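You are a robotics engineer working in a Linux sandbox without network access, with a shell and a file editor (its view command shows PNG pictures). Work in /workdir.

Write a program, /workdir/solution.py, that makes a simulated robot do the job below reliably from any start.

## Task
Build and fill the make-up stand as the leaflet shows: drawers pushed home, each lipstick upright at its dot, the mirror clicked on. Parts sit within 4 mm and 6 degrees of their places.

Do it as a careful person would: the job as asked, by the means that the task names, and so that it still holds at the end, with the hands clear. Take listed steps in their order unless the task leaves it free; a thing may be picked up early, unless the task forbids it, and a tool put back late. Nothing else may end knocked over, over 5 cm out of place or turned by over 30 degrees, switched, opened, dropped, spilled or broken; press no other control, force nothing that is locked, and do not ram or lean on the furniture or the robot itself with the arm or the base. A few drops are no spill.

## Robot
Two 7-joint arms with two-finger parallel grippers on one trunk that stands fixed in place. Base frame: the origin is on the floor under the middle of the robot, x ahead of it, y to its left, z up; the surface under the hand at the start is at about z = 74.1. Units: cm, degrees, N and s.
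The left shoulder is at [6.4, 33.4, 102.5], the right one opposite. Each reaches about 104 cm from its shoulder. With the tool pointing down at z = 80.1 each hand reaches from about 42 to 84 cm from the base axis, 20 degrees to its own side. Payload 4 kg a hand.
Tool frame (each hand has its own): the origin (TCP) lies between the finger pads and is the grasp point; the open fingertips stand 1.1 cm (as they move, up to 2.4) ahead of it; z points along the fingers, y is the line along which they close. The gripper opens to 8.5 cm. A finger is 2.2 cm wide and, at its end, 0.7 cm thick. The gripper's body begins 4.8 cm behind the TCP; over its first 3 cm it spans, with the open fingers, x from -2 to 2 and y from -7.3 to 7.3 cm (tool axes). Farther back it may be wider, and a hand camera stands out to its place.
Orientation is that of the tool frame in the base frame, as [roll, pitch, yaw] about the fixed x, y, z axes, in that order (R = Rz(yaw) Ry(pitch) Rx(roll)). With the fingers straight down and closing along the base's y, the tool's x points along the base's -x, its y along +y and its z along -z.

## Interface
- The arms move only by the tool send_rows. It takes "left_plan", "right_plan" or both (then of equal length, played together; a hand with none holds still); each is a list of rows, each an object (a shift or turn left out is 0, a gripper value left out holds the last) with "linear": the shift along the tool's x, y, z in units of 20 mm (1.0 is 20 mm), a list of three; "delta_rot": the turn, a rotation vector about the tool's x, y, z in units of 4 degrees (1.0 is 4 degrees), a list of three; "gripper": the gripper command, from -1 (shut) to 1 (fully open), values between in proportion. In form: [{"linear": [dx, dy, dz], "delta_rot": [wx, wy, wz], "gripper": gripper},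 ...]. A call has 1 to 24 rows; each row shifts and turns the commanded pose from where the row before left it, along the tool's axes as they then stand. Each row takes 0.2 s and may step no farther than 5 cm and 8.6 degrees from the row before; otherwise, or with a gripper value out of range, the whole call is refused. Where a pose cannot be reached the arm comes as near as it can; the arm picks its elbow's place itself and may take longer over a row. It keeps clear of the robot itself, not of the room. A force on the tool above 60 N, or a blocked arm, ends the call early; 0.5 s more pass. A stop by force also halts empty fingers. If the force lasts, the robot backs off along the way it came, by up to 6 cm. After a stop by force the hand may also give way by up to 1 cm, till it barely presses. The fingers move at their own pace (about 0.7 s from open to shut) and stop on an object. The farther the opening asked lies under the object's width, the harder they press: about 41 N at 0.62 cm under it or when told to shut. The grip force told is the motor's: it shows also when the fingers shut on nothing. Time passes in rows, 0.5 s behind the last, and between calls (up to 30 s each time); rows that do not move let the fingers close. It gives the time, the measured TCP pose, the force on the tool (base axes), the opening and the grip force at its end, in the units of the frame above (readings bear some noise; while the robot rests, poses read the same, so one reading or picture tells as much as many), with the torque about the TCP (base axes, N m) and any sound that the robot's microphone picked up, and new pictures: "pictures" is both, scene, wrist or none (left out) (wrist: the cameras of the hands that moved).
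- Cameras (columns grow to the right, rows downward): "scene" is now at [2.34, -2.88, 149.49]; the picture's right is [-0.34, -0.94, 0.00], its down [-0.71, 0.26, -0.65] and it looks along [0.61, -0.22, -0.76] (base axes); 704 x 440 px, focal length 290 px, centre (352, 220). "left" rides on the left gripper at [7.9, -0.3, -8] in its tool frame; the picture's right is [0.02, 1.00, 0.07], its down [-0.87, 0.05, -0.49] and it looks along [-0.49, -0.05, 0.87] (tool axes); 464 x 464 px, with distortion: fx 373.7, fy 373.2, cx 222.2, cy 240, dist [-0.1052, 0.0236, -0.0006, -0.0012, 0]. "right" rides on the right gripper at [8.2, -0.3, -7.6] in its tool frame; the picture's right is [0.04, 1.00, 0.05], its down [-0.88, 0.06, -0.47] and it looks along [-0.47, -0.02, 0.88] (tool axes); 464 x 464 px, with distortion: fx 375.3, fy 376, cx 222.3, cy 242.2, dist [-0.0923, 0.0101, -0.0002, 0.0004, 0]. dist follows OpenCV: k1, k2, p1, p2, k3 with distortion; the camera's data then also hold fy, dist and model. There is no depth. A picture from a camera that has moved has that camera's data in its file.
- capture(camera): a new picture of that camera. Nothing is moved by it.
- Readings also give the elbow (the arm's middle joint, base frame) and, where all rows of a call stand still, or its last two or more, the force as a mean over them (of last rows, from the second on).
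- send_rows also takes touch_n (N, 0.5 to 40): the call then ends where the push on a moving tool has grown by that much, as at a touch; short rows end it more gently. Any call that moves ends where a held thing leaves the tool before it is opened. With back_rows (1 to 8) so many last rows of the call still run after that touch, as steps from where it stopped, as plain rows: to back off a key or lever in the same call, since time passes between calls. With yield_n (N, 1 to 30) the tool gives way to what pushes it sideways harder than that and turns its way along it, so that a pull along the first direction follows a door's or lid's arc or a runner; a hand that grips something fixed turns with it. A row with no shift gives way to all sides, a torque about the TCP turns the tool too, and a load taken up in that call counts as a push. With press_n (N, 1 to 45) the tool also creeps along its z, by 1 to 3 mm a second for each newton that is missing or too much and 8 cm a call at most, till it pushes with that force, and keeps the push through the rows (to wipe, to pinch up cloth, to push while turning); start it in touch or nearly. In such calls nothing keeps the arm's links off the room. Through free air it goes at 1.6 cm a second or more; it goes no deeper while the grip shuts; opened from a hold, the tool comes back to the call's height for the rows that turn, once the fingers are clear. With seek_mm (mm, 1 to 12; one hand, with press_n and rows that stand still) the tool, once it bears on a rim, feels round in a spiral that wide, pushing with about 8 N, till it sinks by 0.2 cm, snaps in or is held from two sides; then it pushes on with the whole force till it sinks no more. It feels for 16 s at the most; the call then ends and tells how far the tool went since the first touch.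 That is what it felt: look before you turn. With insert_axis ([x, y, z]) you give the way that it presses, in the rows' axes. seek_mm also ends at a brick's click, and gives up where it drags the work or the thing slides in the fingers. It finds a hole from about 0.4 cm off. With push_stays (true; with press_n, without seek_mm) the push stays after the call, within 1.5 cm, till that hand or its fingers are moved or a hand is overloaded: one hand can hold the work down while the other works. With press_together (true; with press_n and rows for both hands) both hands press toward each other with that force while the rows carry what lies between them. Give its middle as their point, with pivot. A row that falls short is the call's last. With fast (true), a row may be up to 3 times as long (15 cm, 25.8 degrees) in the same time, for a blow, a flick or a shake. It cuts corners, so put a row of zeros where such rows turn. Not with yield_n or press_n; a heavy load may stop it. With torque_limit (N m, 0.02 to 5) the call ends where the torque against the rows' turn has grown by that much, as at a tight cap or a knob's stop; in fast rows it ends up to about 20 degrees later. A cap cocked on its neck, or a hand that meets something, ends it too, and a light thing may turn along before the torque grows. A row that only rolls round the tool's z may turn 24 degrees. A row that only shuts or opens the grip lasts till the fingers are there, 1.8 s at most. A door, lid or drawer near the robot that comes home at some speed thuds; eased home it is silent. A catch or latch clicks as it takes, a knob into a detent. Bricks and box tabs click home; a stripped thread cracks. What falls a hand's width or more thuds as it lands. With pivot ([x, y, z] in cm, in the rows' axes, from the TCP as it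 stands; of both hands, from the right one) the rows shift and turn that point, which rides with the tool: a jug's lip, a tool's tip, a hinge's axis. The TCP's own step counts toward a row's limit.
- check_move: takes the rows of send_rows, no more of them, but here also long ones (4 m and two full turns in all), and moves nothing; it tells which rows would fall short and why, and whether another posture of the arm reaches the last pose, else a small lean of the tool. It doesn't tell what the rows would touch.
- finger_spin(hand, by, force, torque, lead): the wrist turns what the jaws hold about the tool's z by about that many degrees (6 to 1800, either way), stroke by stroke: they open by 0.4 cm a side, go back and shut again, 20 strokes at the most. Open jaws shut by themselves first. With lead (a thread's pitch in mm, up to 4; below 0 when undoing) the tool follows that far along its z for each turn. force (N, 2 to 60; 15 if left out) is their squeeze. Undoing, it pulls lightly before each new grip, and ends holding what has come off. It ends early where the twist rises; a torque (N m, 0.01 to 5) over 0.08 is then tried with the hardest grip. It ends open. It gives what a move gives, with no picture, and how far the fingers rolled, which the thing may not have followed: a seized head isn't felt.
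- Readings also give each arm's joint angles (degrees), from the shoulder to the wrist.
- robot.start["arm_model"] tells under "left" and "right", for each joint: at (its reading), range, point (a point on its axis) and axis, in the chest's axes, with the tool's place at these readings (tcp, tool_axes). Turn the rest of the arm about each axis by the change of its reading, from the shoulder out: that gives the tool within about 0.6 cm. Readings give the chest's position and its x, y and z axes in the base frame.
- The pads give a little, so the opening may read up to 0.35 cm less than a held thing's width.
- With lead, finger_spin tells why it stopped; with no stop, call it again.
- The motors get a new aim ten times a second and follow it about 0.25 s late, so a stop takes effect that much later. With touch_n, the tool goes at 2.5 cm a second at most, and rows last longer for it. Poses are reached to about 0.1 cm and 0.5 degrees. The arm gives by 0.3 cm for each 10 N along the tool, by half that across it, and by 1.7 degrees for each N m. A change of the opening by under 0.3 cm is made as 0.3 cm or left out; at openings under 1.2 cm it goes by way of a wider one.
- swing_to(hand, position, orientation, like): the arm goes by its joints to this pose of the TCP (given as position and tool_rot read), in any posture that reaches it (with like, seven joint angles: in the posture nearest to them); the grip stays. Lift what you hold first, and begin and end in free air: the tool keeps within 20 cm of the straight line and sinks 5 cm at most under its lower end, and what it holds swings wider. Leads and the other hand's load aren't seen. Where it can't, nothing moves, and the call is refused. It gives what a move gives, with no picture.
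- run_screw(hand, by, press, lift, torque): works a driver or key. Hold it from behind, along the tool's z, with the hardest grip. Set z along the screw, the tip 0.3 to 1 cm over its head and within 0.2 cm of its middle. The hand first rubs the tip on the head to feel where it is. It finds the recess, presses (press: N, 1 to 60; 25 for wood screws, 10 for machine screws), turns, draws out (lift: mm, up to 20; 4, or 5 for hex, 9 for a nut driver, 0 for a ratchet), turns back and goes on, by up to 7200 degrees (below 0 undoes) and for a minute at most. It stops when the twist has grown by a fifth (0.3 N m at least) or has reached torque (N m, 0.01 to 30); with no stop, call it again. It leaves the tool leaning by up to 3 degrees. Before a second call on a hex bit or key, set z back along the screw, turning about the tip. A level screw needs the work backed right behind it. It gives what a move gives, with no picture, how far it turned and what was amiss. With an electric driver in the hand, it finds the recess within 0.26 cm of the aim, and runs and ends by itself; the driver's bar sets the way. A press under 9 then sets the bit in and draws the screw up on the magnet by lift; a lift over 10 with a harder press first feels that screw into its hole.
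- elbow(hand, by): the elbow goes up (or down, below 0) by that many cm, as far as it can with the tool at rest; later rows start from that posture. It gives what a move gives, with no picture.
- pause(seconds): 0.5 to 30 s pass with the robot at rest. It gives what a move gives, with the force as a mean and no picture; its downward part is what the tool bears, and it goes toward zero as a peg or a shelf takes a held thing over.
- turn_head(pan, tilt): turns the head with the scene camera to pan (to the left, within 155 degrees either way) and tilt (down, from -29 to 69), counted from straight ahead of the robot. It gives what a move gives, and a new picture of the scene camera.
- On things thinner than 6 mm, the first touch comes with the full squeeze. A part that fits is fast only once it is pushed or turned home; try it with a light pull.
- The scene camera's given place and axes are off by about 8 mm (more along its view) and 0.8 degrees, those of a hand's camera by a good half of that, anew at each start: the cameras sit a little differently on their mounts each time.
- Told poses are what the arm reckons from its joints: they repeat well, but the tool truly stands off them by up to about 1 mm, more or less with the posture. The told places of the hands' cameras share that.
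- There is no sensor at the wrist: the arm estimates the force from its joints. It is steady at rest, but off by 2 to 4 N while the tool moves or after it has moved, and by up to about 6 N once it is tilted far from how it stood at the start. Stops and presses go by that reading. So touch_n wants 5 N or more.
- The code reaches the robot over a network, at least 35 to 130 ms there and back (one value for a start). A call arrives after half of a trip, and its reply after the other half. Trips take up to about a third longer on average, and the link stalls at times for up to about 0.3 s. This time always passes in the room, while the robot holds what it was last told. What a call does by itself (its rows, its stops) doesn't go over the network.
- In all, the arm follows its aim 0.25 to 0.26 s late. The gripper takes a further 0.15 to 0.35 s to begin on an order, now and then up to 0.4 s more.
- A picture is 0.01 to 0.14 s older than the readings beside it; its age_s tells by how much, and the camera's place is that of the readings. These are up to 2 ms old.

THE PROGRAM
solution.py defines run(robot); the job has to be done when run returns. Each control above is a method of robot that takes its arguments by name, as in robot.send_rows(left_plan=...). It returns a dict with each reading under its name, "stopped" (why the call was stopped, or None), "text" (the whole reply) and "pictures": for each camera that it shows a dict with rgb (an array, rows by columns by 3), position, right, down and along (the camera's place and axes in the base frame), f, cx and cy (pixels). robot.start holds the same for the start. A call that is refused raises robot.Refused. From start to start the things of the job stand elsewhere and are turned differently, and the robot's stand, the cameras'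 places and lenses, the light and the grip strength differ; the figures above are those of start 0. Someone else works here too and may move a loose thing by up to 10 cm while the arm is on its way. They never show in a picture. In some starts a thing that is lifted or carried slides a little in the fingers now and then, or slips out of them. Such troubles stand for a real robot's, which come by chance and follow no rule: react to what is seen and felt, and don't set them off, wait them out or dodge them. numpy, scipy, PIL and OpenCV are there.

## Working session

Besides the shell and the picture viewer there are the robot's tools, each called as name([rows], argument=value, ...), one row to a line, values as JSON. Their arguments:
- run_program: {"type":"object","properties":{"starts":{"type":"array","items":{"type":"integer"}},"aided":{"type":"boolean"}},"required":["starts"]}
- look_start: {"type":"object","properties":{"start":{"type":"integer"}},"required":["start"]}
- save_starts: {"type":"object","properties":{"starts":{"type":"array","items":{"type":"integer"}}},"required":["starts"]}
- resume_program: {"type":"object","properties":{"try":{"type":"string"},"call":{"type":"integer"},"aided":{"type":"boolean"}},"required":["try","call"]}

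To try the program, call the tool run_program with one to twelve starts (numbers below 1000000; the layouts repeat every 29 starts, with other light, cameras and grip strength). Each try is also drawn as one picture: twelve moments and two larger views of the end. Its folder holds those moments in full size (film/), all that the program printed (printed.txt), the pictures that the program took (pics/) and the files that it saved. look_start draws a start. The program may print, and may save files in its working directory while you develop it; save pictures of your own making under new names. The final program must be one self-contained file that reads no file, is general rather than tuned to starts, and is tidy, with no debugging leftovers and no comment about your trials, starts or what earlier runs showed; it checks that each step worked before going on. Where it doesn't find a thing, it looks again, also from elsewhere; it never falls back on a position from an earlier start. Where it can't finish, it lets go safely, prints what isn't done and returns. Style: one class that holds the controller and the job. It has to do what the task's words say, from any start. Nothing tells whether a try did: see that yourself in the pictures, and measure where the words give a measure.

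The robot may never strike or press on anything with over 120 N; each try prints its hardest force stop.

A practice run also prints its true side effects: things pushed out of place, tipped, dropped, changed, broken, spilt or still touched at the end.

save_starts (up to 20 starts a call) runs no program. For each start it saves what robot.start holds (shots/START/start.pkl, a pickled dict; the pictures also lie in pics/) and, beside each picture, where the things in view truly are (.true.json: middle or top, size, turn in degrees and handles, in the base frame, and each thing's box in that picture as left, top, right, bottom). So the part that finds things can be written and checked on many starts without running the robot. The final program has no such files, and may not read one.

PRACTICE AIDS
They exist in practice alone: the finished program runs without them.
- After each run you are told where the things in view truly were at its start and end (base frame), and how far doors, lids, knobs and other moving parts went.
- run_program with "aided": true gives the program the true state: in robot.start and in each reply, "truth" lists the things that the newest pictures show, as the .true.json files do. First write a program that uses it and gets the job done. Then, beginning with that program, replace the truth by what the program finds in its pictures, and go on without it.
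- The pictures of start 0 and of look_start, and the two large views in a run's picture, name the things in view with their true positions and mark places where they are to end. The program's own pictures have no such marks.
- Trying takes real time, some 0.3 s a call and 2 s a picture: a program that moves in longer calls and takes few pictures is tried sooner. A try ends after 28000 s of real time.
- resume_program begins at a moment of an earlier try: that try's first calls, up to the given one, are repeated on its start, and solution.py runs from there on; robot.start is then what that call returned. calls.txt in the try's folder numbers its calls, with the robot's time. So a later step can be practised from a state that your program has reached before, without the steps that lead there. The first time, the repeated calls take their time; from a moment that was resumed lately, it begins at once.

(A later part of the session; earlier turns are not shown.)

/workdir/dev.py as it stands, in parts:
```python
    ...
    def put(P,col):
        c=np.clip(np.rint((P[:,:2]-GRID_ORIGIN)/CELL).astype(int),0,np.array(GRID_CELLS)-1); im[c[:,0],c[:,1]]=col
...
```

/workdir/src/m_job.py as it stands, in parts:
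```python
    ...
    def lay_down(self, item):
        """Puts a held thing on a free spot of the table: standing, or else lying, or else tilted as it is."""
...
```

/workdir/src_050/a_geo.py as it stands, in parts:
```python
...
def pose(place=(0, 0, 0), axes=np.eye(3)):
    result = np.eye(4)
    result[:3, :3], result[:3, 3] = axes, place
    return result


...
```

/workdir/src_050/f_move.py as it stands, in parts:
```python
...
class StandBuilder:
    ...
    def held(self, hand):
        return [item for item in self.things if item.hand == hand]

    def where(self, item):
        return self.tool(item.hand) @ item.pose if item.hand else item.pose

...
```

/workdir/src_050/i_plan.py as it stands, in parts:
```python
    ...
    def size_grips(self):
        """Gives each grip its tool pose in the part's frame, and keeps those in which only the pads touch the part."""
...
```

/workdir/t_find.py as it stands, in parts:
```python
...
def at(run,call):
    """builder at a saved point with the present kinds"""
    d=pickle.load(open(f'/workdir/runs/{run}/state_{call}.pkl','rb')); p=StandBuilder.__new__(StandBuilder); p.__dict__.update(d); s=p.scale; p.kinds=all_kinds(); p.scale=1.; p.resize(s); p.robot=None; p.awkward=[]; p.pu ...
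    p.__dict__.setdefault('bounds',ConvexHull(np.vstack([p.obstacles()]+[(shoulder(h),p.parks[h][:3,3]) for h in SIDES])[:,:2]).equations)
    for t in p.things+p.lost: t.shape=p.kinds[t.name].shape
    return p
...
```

```bash
cd /workdir && cat src/m_job.py; cat t_hand.py; cat t_find.py
```

```text
    # ------------------------------------------------------------ the job

    def loose(self, name=None):
        return [item for item in excluding(self.things, self.stand) if name in (None, item.name) and not item.hand]

    def lay_out_places(self):
        """The places of all parts, each with its step in the leaflet and its pose on the part that carries it."""
        def add(step, name, host, *seat):
            seat = pose(np.array(seat) * self.scale)
            self.places.append(Record(step=step, name=name, host=host, seat=seat, on_base=host.on_base @ seat, part=None))
            return self.places[-1]

        base = Record(part=self.base, on_base=pose())
        for x in SLOTS:
            add(2, 'upright', base, x, SLOT_Y, BASE_TOP - TAB)
        add(3, 'back panel', base, 0, GROOVE_Y, BASE_TOP - TAB)
        deck = add(4, 'deck', base, 0, SLOT_Y, BASE_TOP + STOREY)
        for x in BAYS:
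            add(5, 'drawer', base, x, DRAWER_Y, BASE_TOP)
        for shade, x in zip(SHADES, HOLES):
            add(6, shade + ' lipstick', deck, x, HOLE_Y, HOLE_FLOOR)
        for name, xs in CUPS.items():
            for x in xs:
                add(7, name, deck, x, CUP_Y, DECK_TOP)
        add(9, 'mirror', add(8, 'post', deck, 0, CUP_Y, DECK_TOP), 0, 0, POST_TOP)

    def open_places(self):
        return [place for place in self.places if not place.part]

    def plan_delivery(self, places, parts):
        """The cheapest plan to fill one of the places with one of the parts, or None."""
        best = None
        for planner, place, part in itertools.product((self.plan_carry, self.plan_handover), places, parts):
            limit = best.cost if best else np.inf
            if part.name != place.name or planner == self.plan_handover and limit < HANDOVER + 8:
                continue
            seat, points = seat_of(place), self.obstacles(self.stand + [part])
            ends, way_in, extra = [seat], [shift(z=rise) @ seat for rise in (.1, 2, 4)], lambda hold: 0.
            if place.name == 'drawer':
                ends = [seat @ shift(y=-out * self.scale) for out in RELEASES]
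                way_in = [seat @ shift(0, y - DRAWN_OUT * self.scale, z) for y, z in ((0, .15), (3, .15), (12, .15), (0, 4))]

                def extra(hold):
                    cost = 2 * hold.place + self.strain(hold.hand, (way_in[0] @ hold.grip.frame)[None])[0]
                    return cost + self.fit_hand(part, way_in[0], hold.grip, points)[0] if cost < np.inf else cost

            plan = self.clearance(part.shape, way_in, points, 1) > .5 and planner(part, ends, extra, limit)
            if plan:
                best, part.place = plan, place
        return best

    def plan_step(self):
        """A plan to fill one of the places that come next in the leaflet, or else to make room for that.
        What has fallen on the stand goes first."""
        step = min(place.step for place in self.open_places())
        places = [place for place in self.open_places() if place.step == step]
        floor_plan = [(item, points) for item, points in self.floor_plan() if item]
        strays = self.in_the_way(floor_plan, [self.base.pose], FOOTPRINT, .1)
        plan = self.plan_delivery(places, strays) or self.plan_delivery(places, self.loose())
        if plan:
            log_plan(plan, plan.part, 'CHOSEN')  #D
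            return plan
        wanted = KDTree(np.vstack([points for item, points in floor_plan if item.name == places[0].name]))
        in_front = self.in_the_way(floor_plan, [self.base.pose] * (places[0].name == 'drawer'), FORECOURT, 1.)
        gaps = [(item, wanted.query(points)[0].min()) for item, points in floor_plan if self.movable(item)]
        blockers = (list(filter(self.movable, strays + in_front)) or [item for item, gap in gaps if 0 < gap < 4]
                    or [item for item in self.loose(places[0].name) if not item.stays] or [item for item, gap in gaps if gap == 0])
        if not blockers:
            raise RuntimeError(f'no hand can bring the {places[0].name} to its place')
        return self.plan_aside(min(blockers, key=lambda item: item.shape.radius - self.fallen(item)))

    def read_dots(self):
        """Gives each hole in the holder to the lipstick whose colour its dot has."""
        deck, places = self.landmark(), [place for place in self.places if place.name.endswith('lipstick')]
        dots = np.array([(x, DOT_Y, HOLDER_TOP) for x in HOLES]) * self.scale
        middles, spreads = np.array([COLOURS[shade] for shade in SHADES]).transpose(1, 0, 2)
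        views = self.look_round(apply(deck.pose, dots.mean(0)), 30, 2)
        self.measure_at_stand(views, [], [])
        misfit = np.zeros((len(dots), len(SHADES)))
        for view in views:
            points = apply(deck.pose, dots)
            found = sample(tones(view), project(view, camera_of(view), points))
            misfit += visible(view, points, self.things)[:, None] * norm((found[:, None] - middles) / spreads, axis=2)
        if not misfit.all():
            raise RuntimeError('the dots are not all in sight')
        for place, shade in zip(places, linear_sum_assignment(misfit)[1]):
            place.name = SHADES[shade] + ' lipstick'
        log('DOTS', [place.name[:4] for place in places], np.diag(misfit), (misfit + 99 * np.eye(6)).min(1))  #D
        self.dots_read = True

    def carry_out(self, plan):
        part, hand = plan.part, plan.put.hand
        self.fetch(plan)
        if not part.place:
            return self.set_down(part, plan.put)
        self.heard = ''
        (self.slide_in if part.name == 'drawer' else self.insert)(part, plan.put)
        if part.name == 'mirror':
            self.click_on(part)
        self.let_go(hand, plan.put.opening)
        if part.name != 'drawer':
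            self.look_over(part, hand)
            if not self.seated(part):
                raise RuntimeError(f'the {part.name} does not sit right')
        return self.put_in(part)

    def put_in(self, part):
        self.stand.append(part)
        part.place.part = part

    def open_drawers(self):
        return [part for part in self.stand if part.name == 'drawer' and not self.seated(part)]

    def advance(self):
        """Does the next piece of the work."""
        if not any(map(self.held, SIDES)):
            self.plan = None
            if self.open_drawers():
                return self.push_home(self.open_drawers()[0])
            if self.landmark() is not self.base and not self.dots_read:
                return self.read_dots()
            self.way = (self.way or self.plan_stand()) if self.stand[-1].name == 'upright' else None
            rest = (self.way or [])[1:]
            blockers = list(filter(self.movable, self.in_the_way(self.floor_plan(), rest, FOOTPRINT, 1.3)))
            hold = rest and not blockers and self.plan_drag()
            if hold:
                return self.drag(hold)
            self.plan = self.plan_aside(blockers[0]) if blockers else self.plan_step()
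            if not self.approach(self.plan.part, self.plan.take):
                return None
        elif self.plan.part.place and self.plan.part.name != 'drawer':
            part, put = self.plan.part, self.plan.put
            self.plan.put = self.best_hold(part, self.holds(part, put.hand, [seat_of(part.place)], put.grip), self.obstacles()) or put
        return self.carry_out(self.plan)

    # ------------------------------------------------------------ mishaps

    def still_there(self, item, views):
        """Whether a thing is about where it was, if need be by a closer look; brings its pose up to date."""
        before, upward = item.pose, abs(item.pose[2, :3])
        spread = self.spread(item, np.r_[.25 - .15 * upward, 1 + upward])
        result = fit(item, views, spread, self.things)
        log('still', item.name, result.support, result.amount, difference(before, item.pose))  #D
        if result.support > SURE + .1 and result.amount > 15:
            return True
        item.pose = before
        views = self.look_round(apply(before, item.shape.centre), 22 + item.shape.radius, 2)
        if self.measure(views, [item], [spread])[0] > SURE:
            return True
        item.pose = before
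        return support(sightings(views, [item], self.things))[1] < 15

    def take_out(self, item):
        """Notes that a thing has no place in the stand."""
        self.stand = excluding(self.stand, [item])
        for place in self.places:
            place.part = None if place.part is item else place.part

    def lose(self, item):
        item.pose, item.hand = self.where(item), None
        self.take_out(item)
        self.things = excluding(self.things, [item])
        self.lost.append(item)

    def inspect_stand(self, views):
        """Checks that the stand is where it was, and that each part on top or in front sits in its place."""
        landmark = self.landmark()
        before, parts = landmark.pose, list(itertools.takewhile(lambda part: part is not landmark, self.stand[::-1]))
        close = self.look_round(before[:3, 3] + 3 * Z, 36, 4)
        views += close
        after = landmark.pose if self.still_there(landmark, close) else None
        if after is None:
            known, self.things = self.things, excluding(self.things, self.stand)
            try:
                after = self.find(landmark.name, views, before[:3, 3], [(shift(z=before[2, 3] - self.height), 0.)], .28).pose
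            finally:
                self.things = known
        landmark.pose = before
        self.shift_stand(after @ inverse(before))
        self.measure_at_stand(close, [], [])
        covered = any(deck.pose[2, 3] > self.height + STOREY for deck in self.loose('deck'))
        for part in () if covered else parts:
            if not self.still_there(part, close):
                self.lose(part)
            elif not self.seated(part) and part.name not in ('drawer', 'mirror'):
                log('UNSEATED', part.name, self.misplacement(part))  #D
                self.take_out(part)

    def find_again(self, item, views):
        """Finds a thing that has gone from where it was, be it standing, leaning, lying or fallen into its seat."""
        kind, near = self.kinds[item.name], np.r_[apply(item.pose, item.shape.centre)[:2], self.height + 2]
        close = self.look_round(near, 32, 3)
        views += close
        if self.awaited(item) and apart(item.pose, seat_of(item.place))[0] < 13:
            outs = range(13 if item.name == 'drawer' else 1)
            self.best_guess(close, item, [seat_of(item.place) @ shift(y=-out) for out in outs], 2 * IN_STAND)
            if self.measure(close, [item], [IN_STAND])[0] > SURE + .05:
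                return self.things.append(item)
        stances = [(kind.stance, kind.sunk)] + [(resting(kind.shape, fall), 0.) for fall in kind.falls]
        perches = [(shift(z=z * self.scale) @ stance, 0.) for stance, _ in stances[1:] for z in LEDGES
                   if abs(stance[2, :2]).max() > .99 or z in LEDGES[1:3]]
        found = self.find(item.name, views, near, stances, perches=perches, height_doubt=.4, tilt_doubt=6)
        found.pose[2, 3] += max(self.height - apply(found.pose, kind.shape.corners)[..., 2].min(), 0)
        log('REFOUND', found.name, found.pose)  #D
        log_fit(self, 'refound', views[-3:], [found])  #D

    def fallen(self, item):
        return item.pose[2, 2] < .95 or item.pose[2, 3] > self.height + 1.3

    def awaited(self, item):
        """Whether the place that a thing was last meant for is ready and free."""
        return item.place and item.place.host.part and not item.place.part

    def take_stock(self):
        """Looks at the whole table again after a mishap, and finds what has fallen or has been moved."""
        for item in self.held('left') + self.held('right'):
            self.play({item.hand: [self.aims[item.hand]] * 5}, 0)
            if self.opening(item.hand) < .06:
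                self.lose(item)
            elif item.name != 'drawer' and self.room(item.hand, self.aims[item.hand], self.obstacles()) < .2:  # still in a seat
                self.move(item.hand, shift(z=4) @ self.aims[item.hand], step=.4, touch_n=20)
        for item in self.loose():
            push = item.stays and self.fallen(item) and self.plan_nudge(item)
            if push:
                item.stays = False
                self.nudge(item, *push)
        self.park_both()
        views = self.sweep()
        self.inspect_stand(views)
        for item in self.loose():
            if item.name != 'leaflet' and not self.still_there(item, views):
                self.lose(item)
        while self.lost:
            self.find_again(self.lost[0], views)
            self.lost.pop(0)
        for item in filter(self.awaited, self.loose()):
            in_bay = item.name == 'drawer' and (abs(self.misplacement(item)) < [1, 12.5, 1, 12, 5, 8]).all()
            if in_bay or self.seated(item) and (item.name != 'mirror' or self.clicked()):
                self.put_in(item)
        if self.way and len(self.way) > 1:
            self.way = None
        for item in self.held('left') + self.held('right'):
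            if self.plan.failures > 2 or item.place and item.place.step > self.open_places()[0].step:
                self.lay_down(item)

    def lay_down(self, item):
        """Puts a held thing on a free spot of the table: standing, or else lying, or else tilted as it is."""
        for fall in self.rests(item) + [inverse(levelled(self.where(item), 0)) @ self.where(item)]:
            spots, costs = self.free_spots(item, fall)
            grip = Record(**{**vars(item.grip), 'frame': inverse(item.pose)})
            put = self.best_hold(item, self.holds(item, item.hand, spots, grip), self.obstacles(), 70, lambda hold: costs[hold.place])
            if put:
                return self.set_down(item, put)
        raise RuntimeError(f'the {item.name} cannot be put down')

    def withdraw(self):
        """Lets go of what the hands hold, at worst where it first bears on something, and takes the arms out of the way."""
        for hand in SIDES:
            for item in self.held(hand):
                with contextlib.suppress(*self.troubles):
                    self.lay_down(item)
            with contextlib.suppress(*self.troubles):
                if self.held(hand):
                    self.move(hand, shift(z=self.height + 3 - self.aims[hand][2, 3]) @ self.aims[hand], step=.5, touch_n=7)
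                    self.let_go(hand, self.opening(hand) + 2)
        with contextlib.suppress(*self.troubles):
            self.park_both()

    def work(self):
        """Goes on with the job from wherever it stands."""
        if not self.stand:
            self.survey()
            self.size_grips()
            self.stand = [self.base]
            self.lay_out_places()
        for _ in range(3 * len(self.places)):
            if self.open_places() or self.open_drawers():
                log_point(self, len(self.stand))  #D
                self.advance()
        log_point(self, 'end')  #D
        self.plan = None
        self.inspect_stand([])
        log('FINAL', *[w for part in self.stand[1:] for w in (part.name[:4], round(norm(self.misplacement(part)[:3]), 2), round(norm(self.misplacement(part)[3:])))])  #D
        if self.open_places() or self.open_drawers():
            raise RuntimeError('a part is not in its place')

    def run(self):
        checked, mishaps = False, []  # for each mishap, how many parts were in place
        while not checked and mishaps.count(len(self.stand)) < ATTEMPTS and len(mishaps) < 5 * ATTEMPTS:
            try:
                if mishaps and self.stand:
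                    self.take_stock()
                self.work()
                checked = True
            except self.troubles as trouble:
                print(f'Mishap: {trouble}.')
                log('MISHAP', trouble, '>'.join(f.name for f in traceback.extract_tb(trouble.__traceback__)[1:])); log_point(self, 'mishap')  #D
                mishaps.append(len(self.stand))
                if self.plan:
                    self.plan.take.grip.cost += 4
                    self.plan.failures += 1
        self.withdraw()
        undone = [item.name for item in self.open_drawers() + self.open_places()] if self.stand else ['the whole stand']
        undone = undone[:1] + [f'{len(undone) - 1} more'] * (len(undone) > 1)  #D
        print('The stand is built and filled.' if checked else f'Not done: {", ".join(undone) or "the last check"}.')
from dev import *
import time
LOG.file=open('/dev/null','w'); import dev; dev.log_fit=lambda *a:None
for run,call,pt,closing,lean,w in [('041_start45',255,(2.4,-5.8,4),Y,0,.39),('041_start45',266,(2.4,-5.8,4),Y,0,.39),('041_start48',789,(0,0,5.4),Y,-10,1.2),('041_start55',512,(0,0,7),Y,0,1.2),
    ('040_start36',245,(0,5.2,2.7),X,-5,2.36),('040_start36',257,(0,5.2,2.7),X,-5,2.36),('040_start36',321,(0,5.2,2.7),X,-5,2.36)]:
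    p,V,items=fit_at(run,call); d=items[0]; p.base=None
    d.grip=Record(point=np.array(pt),closing=closing)
    gs=[pose(d.grip.point*p.scale)@aligning(Y,closing)@turn(Y,lean)@FINGERS_DOWN@turn(Z,f)@shift(z=1-fingertip(w*p.scale)) for f in (0,180)]
    d.pose=min(map(inverse,gs),key=lambda g:apart(g,d.pose)[1]); b=d.pose; d.grip.frame=inverse(b)
    p.where=lambda t:placed(t,V[0]); p.tool=lambda h:V[0].tools[h]
    t=time.time(); ok=p.measure_in_hand(V,d); print(run,call,ok,difference(b,d.pose),support(sightings(V,[d],p.things)),time.time()-t)
import dev
from dev import *
def at(run,call):
    """builder at a saved point with the present kinds"""
    d=pickle.load(open(f'/workdir/runs/{run}/state_{call}.pkl','rb')); p=StandBuilder.__new__(StandBuilder); p.__dict__.update(d); s=p.scale; p.kinds=all_kinds(); p.scale=1.; p.resize(s); p.robot=None; p.awkward=[]; p.pushes=[]
    p.__dict__.setdefault('bounds',ConvexHull(np.vstack([p.obstacles()]+[(shoulder(h),p.parks[h][:3,3]) for h in SIDES])[:,:2]).equations)
    for t in p.things+p.lost: t.shape=p.kinds[t.name].shape
    return p
def views(p,run,a,b): return [v for v in tape_views(p,run,b) if v.call>a]
```

```bash
cd /workdir && timeout 500 python t_hand.py; cat src/k_room.py
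```

```text
041_start45 255 True [ 5.34 -0.01 -0.06  0.07 -0.04 -0.07] (np.float64(0.7775725854335348), np.float64(105.79148019108997)) 0.7736477851867676
041_start45 266 True [ 5.38 -0.02 -0.04 -0.07 -0.46 -0.08] (np.float64(0.7874431359489426), np.float64(261.5743385342821)) 1.5199551582336426
041_start48 789 True [ 0.05 -0.06 -2.62 -0.47 -2.58 -0.15] (np.float64(0.9154520153498701), np.float64(48.04479031497668)) 0.2109510898590088
041_start55 512 True [-0.24 -0.07 -2.19 -0.34  1.32  0.  ] (np.float64(0.6400002100861357), np.float64(84.9869802001323)) 0.4099612236022949
040_start36 245 True [ 0.01  0.17 -0.55  5.32 -0.14 -0.02] (np.float64(0.6266550301439423), np.float64(297.5)) 1.7350258827209473
040_start36 257 True [ 0.03  1.22 -2.15 24.92 -0.19  0.11] (np.float64(0.6206327102126222), np.float64(878.6987450539763)) 3.7129838466644287
040_start36 321 True [ 0.03  1.42 -2.46 26.86 -0.28  0.09] (np.float64(0.7175943311212863), np.float64(889.8037326980466)) 4.1586620807647705

    # ------------------------------------------------------------ making room

    def floor_plan(self):
        """Points that cover, seen from above, the holders and each loose thing."""
        clouds = [(None, self.holders)] + [(item, apply(item.pose, item.shape.skin)) for item in self.loose()]
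        return [(item, np.unique(np.round(points[:, :2] / .8) * .8, axis=0)) for item, points in clouds if len(points)]

    def in_the_way(self, floor_plan, frames, area, margin):
        """The things that come within the margin of an area of the stand, with the stand at any of the frames."""
        return [item for item, points in floor_plan if frames and plan_gaps(frames, points, area * self.scale).min() < margin]

    def reach_rating(self):
        """Returns a function that rates a pose of the stand by how hard the remaining work is to do there."""
        jobs = []  # for each, its choices: the tool's pose on the base at the end and on the way in, and each hand's cost to fetch
        for place in self.open_places():
            kind, parts, end, way_in = self.kinds[place.name], self.loose(place.name), place.on_base, shift(z=4)
            built = np.vstack([self.base.shape.skin] + [apply(other.on_base, self.kinds[other.name].shape.skin)
                                                        for other in excluding(self.places, [place]) if other.step <= place.step])
            if place.name == 'drawer':
                tools = [end @ push.frame for push in self.pushes if gap_to(hand_shape(0.), end @ push.frame, built, 1) > .4]
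                jobs.append([(tool, shift(y=-6) @ tool, [0, 0]) for tool in tools])
                end, way_in = end @ shift(y=-RELEASES[-1]), shift(y=RELEASES[-1] - DRAWN_OUT)
            usual = [grip for grip in kind.grips if grip.cost < 8 or place.name == 'deck']
            typical = {(tuple(grip.closing), round(grip.lean / 20), grip.flip): grip
                       for grip in sorted(usual, key=lambda grip: -grip.cost - abs(grip.lean) / 100)}
            jobs.append([])
            for grip in typical.values():
                take = [min([hold.cost for hold in self.holds(parts[0], hand, [parts[len(jobs) % len(parts)].pose], grip)],
                            default=100) for hand in SIDES]
                jobs[-1] += [(tool, way_in @ tool, take) for tool in end @ kind.turns[::max(kind.symmetry // 8, 1)] @ grip.frame
                             if gap_to(hand_shape(round(grip.width + .5, 1)), tool, built, 1) > .15]
        ends, entries, takes = map(np.array, zip(*sum(jobs, [])))
        firsts = np.cumsum([0] + [len(job) for job in jobs[:-1]])

        def rating(frame):
            puts = np.array([self.hold_costs(hand, frame @ np.vstack([ends, entries])).reshape(2, -1).max(0) for hand in SIDES]).T
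            puts += puts ** 2 / 8
            direct = np.minimum.reduceat(takes + puts, firsts)
            passed = np.minimum.reduceat(takes, firsts) + np.minimum.reduceat(puts, firsts)[:, ::-1] + 2 * HANDOVER
            return np.minimum(np.minimum(direct, passed).min(1), 300).sum() / 2

        log('jobs', [len(job) for job in jobs])  #D
        return rating

    def plan_stand(self):
        """The way along which to slide the base to where both hands reach it well and the drawers have room in front."""
        start, floor_plan, rating = levelled(self.base.pose, self.height), self.floor_plan(), self.reach_rating()
        corners = np.array([(x, y, 0) for x in FOOTPRINT[0] for y in FOOTPRINT[1]]) * self.scale * .95
        staying = [(item, points) for item, points in floor_plan if not item or item.name not in (*PANELS, 'deck')]
        tall = np.vstack([points for item, points in staying if item and item.shape.high[2] > 7.5])
        options = []
        for x, y, angle in itertools.product(range(-30, 13, 3), range(-21, 22, 3), range(-165, 166, 15)):
            count, end = int(np.ceil(np.hypot(x, y) / 2 + abs(angle) / 8)), shift(x, y) @ start @ turn(Z, angle)
            if count and not self.margins[cells_of(apply(end, corners))].all():
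                continue
            in_front = self.in_the_way(staying, [end], FORECOURT, 1.3)
            if not all(map(self.movable, in_front)):
                continue
            way = [shift(x * t, y * t) @ start @ turn(Z, angle * t) for t in np.linspace(0, 1, count + 1)]
            blockers = self.in_the_way(floor_plan, way[1:], FOOTPRINT, 1.3)
            handles = (way @ self.stand[-1].place.seat)[1:, :2, 3]
            if all(map(self.movable, blockers)) and (norm(handles[:, None] - tall, axis=2) > 7.5).all():
                crowding = max(7 - plan_gaps([end], tall, FORECOURT * self.scale).min(), 0) ** 2
                clearing = 12 * len(set(map(id, in_front + blockers))) + 15 * sum(item.name == 'drawer' for item in blockers)
                options.append((clearing + 20 * (count > 0) + .7 * count + crowding, way))
        best = np.inf, [start]
        for effort, way in sorted(options, key=first_of)[:1200]:
            if effort + 30 < best[0]:
                best = min(best, (effort + rating(way[-1]), way), key=first_of)
        log('stand', len(options), 'stay', rating(start), 'best', best[0], rating(best[1][-1]), start, best[1][-1])  #D
        return best[1]

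    def movable(self, item):
        return bool(item) and item.name.endswith(('lipstick', 'drawer')) and not item.stays

    def free_spots(self, item, fall):
        """Poses of a thing, so tipped, on the free table, out of the stand's way and off its forecourt, and their costs."""
        others, stance = KDTree(np.vstack([points for other, points in self.floor_plan() if other is not item])), resting(item.shape, fall)
        outline, way = np.unique(np.round(apply(stance, item.shape.skin) * [1, 1, 0]), axis=0), self.way or [self.base.pose]
        here, options = levelled(self.where(item), self.height), []
        angles = (0,) if self.kinds[item.name].symmetry == ROUND and fall[2, 2] > .9 else range(-180, 180, 45)
        for x, y in itertools.product(range(40, 96, 2), range(-60, 61, 2)):
            for angle in angles if others.query((x, y))[0] > 2.5 else ():
                spot = pose((x, y, self.height), here[:3, :3]) @ turn(Z, angle)
                points = apply(spot, outline)[:, :2]
                inland = self.margins[cells_of(points)].min()
                gap = inland > 1.5 and min(others.query(points)[0].min(), plan_gaps(way, points, FOOTPRINT * self.scale).min(),
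                                           plan_gaps(way[-1:], points, FORECOURT * self.scale).min() + 3 * bool(item.hand))
                if gap > 1.8:
                    stretch = min(norm((spot[:3, 3] - shoulder(hand))[:2]) for hand in SIDES if item.hand != OTHER[hand])
                    options.append((spot @ stance, 30 / min(gap, 6) + .15 * apart(here, spot)[0] + .02 * abs(angle)
                                    + .6 * max(10 - inland, 0) + .5 * max(abs(stretch - 52) - 12, 0)))
        if not options:
            raise RuntimeError(f'there is no room for the {item.name}')
        return zip(*sorted(options, key=lambda option: option[1])[:240:1 + min(len(options) // 60, 3)])

    def rests(self, item):
        """The turns with which a thing can rest on the table: standing, and else lying."""
        return [pose()] + [fall for fall in self.kinds[item.name].falls if abs(fall[2, 2]) < .1]

    def plan_aside(self, item):
        """A plan to put a thing on a free spot; if there is none, the thing stays for good."""
        item.stays = True
        for fall in self.rests(item)[:1 if item.pose[2, 2] > .9 else None]:
            spots, costs = self.free_spots(item, fall)
            plan = self.plan_carry(item, spots, lambda hold: costs[hold.place])
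            if plan:
                log('ASIDE', item.name, plan.put.pose)  #D
                item.place, item.stays = None, False
                return plan
        raise RuntimeError(f'no hand can put the {item.name} aside')

    def set_down(self, item, put):
        hand = item.hand
        self.travel(hand, shift(z=HOVER + .5) @ put.pose @ inverse(item.pose))
        self.check_held(item)
        self.measure_in_hand(self.both_views(hand, item), item)
        if self.lower(item, shift(z=-.6) @ put.pose, .9, 6) < .3 and not self.state['stopped']:
            raise RuntimeError(f'there is no table under the {item.name}')
        self.let_go(hand, put.opening)
        item.pose, item.sunk = put.pose, 0.

    def ways_out(self, item, points):
        """The level shifts that take a thing past the others to where the hands get at it better, each with its gain."""
        def merit(outline):
            stretch = min(norm(outline.mean(0) - shoulder(hand)[:2]) for hand in SIDES)
            inland = np.minimum(self.margins[cells_of(outline)], 5)
            return 6 * np.minimum(others.query(outline)[0], 5).mean() + 5 * inland.mean() - 1.5 * max(abs(stretch - 52) - 12, 0)

        others, here = KDTree(points[:, :2]), apply(item.pose, spread_out(item.shape.skin, 40))[:, :2]
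        lengthwise = heading(item.pose[:, np.argmax(item.shape.high - item.shape.low)])
        for bearing in range(0, 360, 15):
            push = NUDGE * turn(Z, lengthwise + bearing)[:3, 0]
            gaps = [gap_to(item.shape, pose(share * push + .4 * Z) @ item.pose, points, .3) for share in np.linspace(0, 1.2, 16)]
            gain = merit(here + push[:2]) - merit(here)
            if min(gaps) > gaps[0] - .15 and gain > -3:
                yield push, gain

    def plan_nudge(self, item):
        """The hand, the first pose of its shut fingers and the shift with which to push a thing into the open, or None."""
        points, own, fingers, options = self.obstacles([item]), apply(item.pose, item.shape.skin), hand_shape(0.), []
        x, y, z = apply(item.pose, item.shape.centre)
        tips = [turn(X, lean) @ turn(Y, pitch) @ FINGERS_DOWN @ turn(Z, roll) @ shift(z=-fingertip(0))
                for lean, pitch, roll in itertools.product(range(-40, 41, 20), range(-40, 41, 20), range(0, 360, 90))]
        tips = [shift(z=-apply(tip, fingers.corners)[..., 2].min()) @ tip for tip in tips]
        heights = max(z - .25, self.height + .15), own[:, 2].max() - .45
        for (push, gain), hand, height in itertools.product(self.ways_out(item, points), SIDES, heights):
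            tools = shift(x, y, height) @ turn(Z, heading(push)) @ tips
            costs = self.hold_costs(hand, tools) + 3 * (height - z) - gain
            options += [(cost, hand, tool, push) for cost, tool in zip(costs, tools) if cost < np.inf]
        for _, hand, tool, push in sorted(options, key=first_of):
            while min(gap_to(fingers, tool @ shift(z=-back), own, 1) for back in (0, 3)) < .8:
                tool = pose(-.4 * unit(push)) @ tool
            way = np.array([pose(share * push) @ tool @ shift(z=-back) for share in np.linspace(0, 1, 6) for back in (0, 3)])
            catches = gap_to(fingers, pose(.35 * push + .2 * Z) @ tool, own, 1) < 0
            if catches and all(self.clearance(fingers, [stop], points, 1) > .12 for stop in way) and max(self.hold_costs(hand, way)) < 25:
                log('NUDGE', item.name, hand, _, tool, push)  #D
                return hand, tool, push
        return None

    def nudge(self, item, hand, tool, push):
        self.set_opening(hand, 0)
        self.travel(hand, tool @ shift(z=-STAND_OFF), [tool, pose(push) @ tool])
        lead = self.steer(hand, tool @ shift(z=-2), 2 * Z, .1)
        self.move(hand, tool @ lead, pose(push) @ tool @ lead, step=.4, touch_n=9)
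        item.pose = pose((self.tool(hand) - tool)[:3, 3] * [.85, .85, 0]) @ item.pose
        self.move(hand, pose(-.1 * push) @ self.aims[hand], pose(-.1 * push) @ self.aims[hand] @ shift(z=-STAND_OFF))

    def plan_drag(self):
        """The hold on an upright by which the base can be slid farthest along its way, or None."""
        points, best = self.obstacles(self.stand), None
        frames = np.array(self.way) @ inverse(self.base.pose)
        for upright, hand, grip in itertools.product(self.stand[1:], SIDES, self.kinds['upright'].grips):
            for hold in self.holds(upright, hand, [upright.pose], grip) if grip.point[2] == DEEP_GRIP and abs(grip.lean) < 45 else ():
                tools = frames @ hold.pose @ grip.frame
                costs, rolls = self.hold_costs(hand, tools), np.unwrap(posture(hand, tools)[:, 6], period=360)
                free = [self.clearance(hand_shape(3.), [tool], points, 1) > .5 for tool in tools]
                hold.count = np.argmin(np.r_[(costs < 14) & (abs(rolls) < 180) & free, False])
                hold.cost += 10 * (len(frames) - hold.count) + costs[:hold.count].max(initial=0)
                if hold.count > 1 and (not best or hold.cost < best.cost):
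                    best, hold.opening, hold.part = hold, 3., upright
        return best

    def drag(self, hold):
        """Slides the base by an upright that sits in it, as far along its way as one grip goes.
        If the upright comes out of its slot, it stays in the hand to be put in again."""
        log('DRAG', hold.hand, hold.grip.lean, hold.count, len(self.way))  #D
        part, hand, way = hold.part, hold.hand, self.way
        self.approach(part, hold)
        self.grasp(part, hold)
        self.take_out(part)
        self.plan, self.way = Record(part=part, take=hold, put=hold, failures=0), None
        tools, start = list(np.array(way[:hold.count]) @ inverse(self.base.pose) @ self.aims[hand]), self.tool(hand)
        if self.arm_gap(hand, tools) < 5:
            self.park(OTHER[hand])
        self.play({hand: [nudged(first, difference(first, second) * t) for first, second in zip(tools, tools[1:])
                          for t in (.25, .5, .75, 1)]}, touch_n=20)
        self.shift_stand(levelled(self.tool(hand) @ inverse(start) @ self.base.pose, self.height) @ inverse(self.base.pose))
        self.measure_at_stand(self.both_views(hand, self.base), [part], [self.in_hand_spread(part)], 3)
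        if self.seated(part):
            self.let_go(hand, hold.opening)
            self.put_in(part)
        else:
            self.move(hand, shift(z=3) @ self.aims[hand], step=.8)
        if apart(self.base.pose, way[hold.count - 1])[0] < 1.5:
            self.way = way[hold.count - 1:]
```

```bash
cd /workdir && ls runs/050_start106/*.pkl | tail -12; cat > t_lay.py <<'E'
from t_find import *
import time
p=at('050_start106',416); p.size_grips()
it=(p.held('left')+p.held('right'))[0]
print(it.name,it.hand,p.where(it).round(2))
p.set_down=lambda item,put: print('PUT',put.cost,put.pose.round(2))
t=time.time(); p.lay_down(it); print(time.time()-t)
E
timeout 500 python t_lay.py 2>&1 | tail -20; cat drops.txt; cat resume.txt | head -3; python build.py
```

```text
runs/050_start106/state_376.pkl
runs/050_start106/state_377.pkl
runs/050_start106/state_415.pkl
runs/050_start106/state_416.pkl
runs/050_start106/state_487.pkl
runs/050_start106/state_54.pkl
runs/050_start106/state_567.pkl
runs/050_start106/state_635.pkl
runs/050_start106/state_703.pkl
runs/050_start106/state_81.pkl
runs/050_start106/tape.pkl
runs/050_start106/world.pkl
drawer left [[  0.     0.62  -0.78  52.39]
 [ -1.     0.     0.    43.9 ]
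 [  0.     0.78   0.62 108.86]
 [  0.     0.     0.     1.  ]]
Traceback (most recent call last):
  File "/workdir/t_lay.py", line 7, in <module>
    t=time.time(); p.lay_down(it); print(time.time()-t)
                   ~~~~~~~~~~^^^^
  File "/tmp/cls.py", line 1402, in lay_down
    raise RuntimeError(f'the {item.name} cannot be put down')
RuntimeError: the drawer cannot be put down
{}
/workdir/runs/045_start59/state_351.pkl
/workdir/runs/045_start62/state_864.pkl
/workdir/runs/045_start54/state_717.pkl
2493 lines
```

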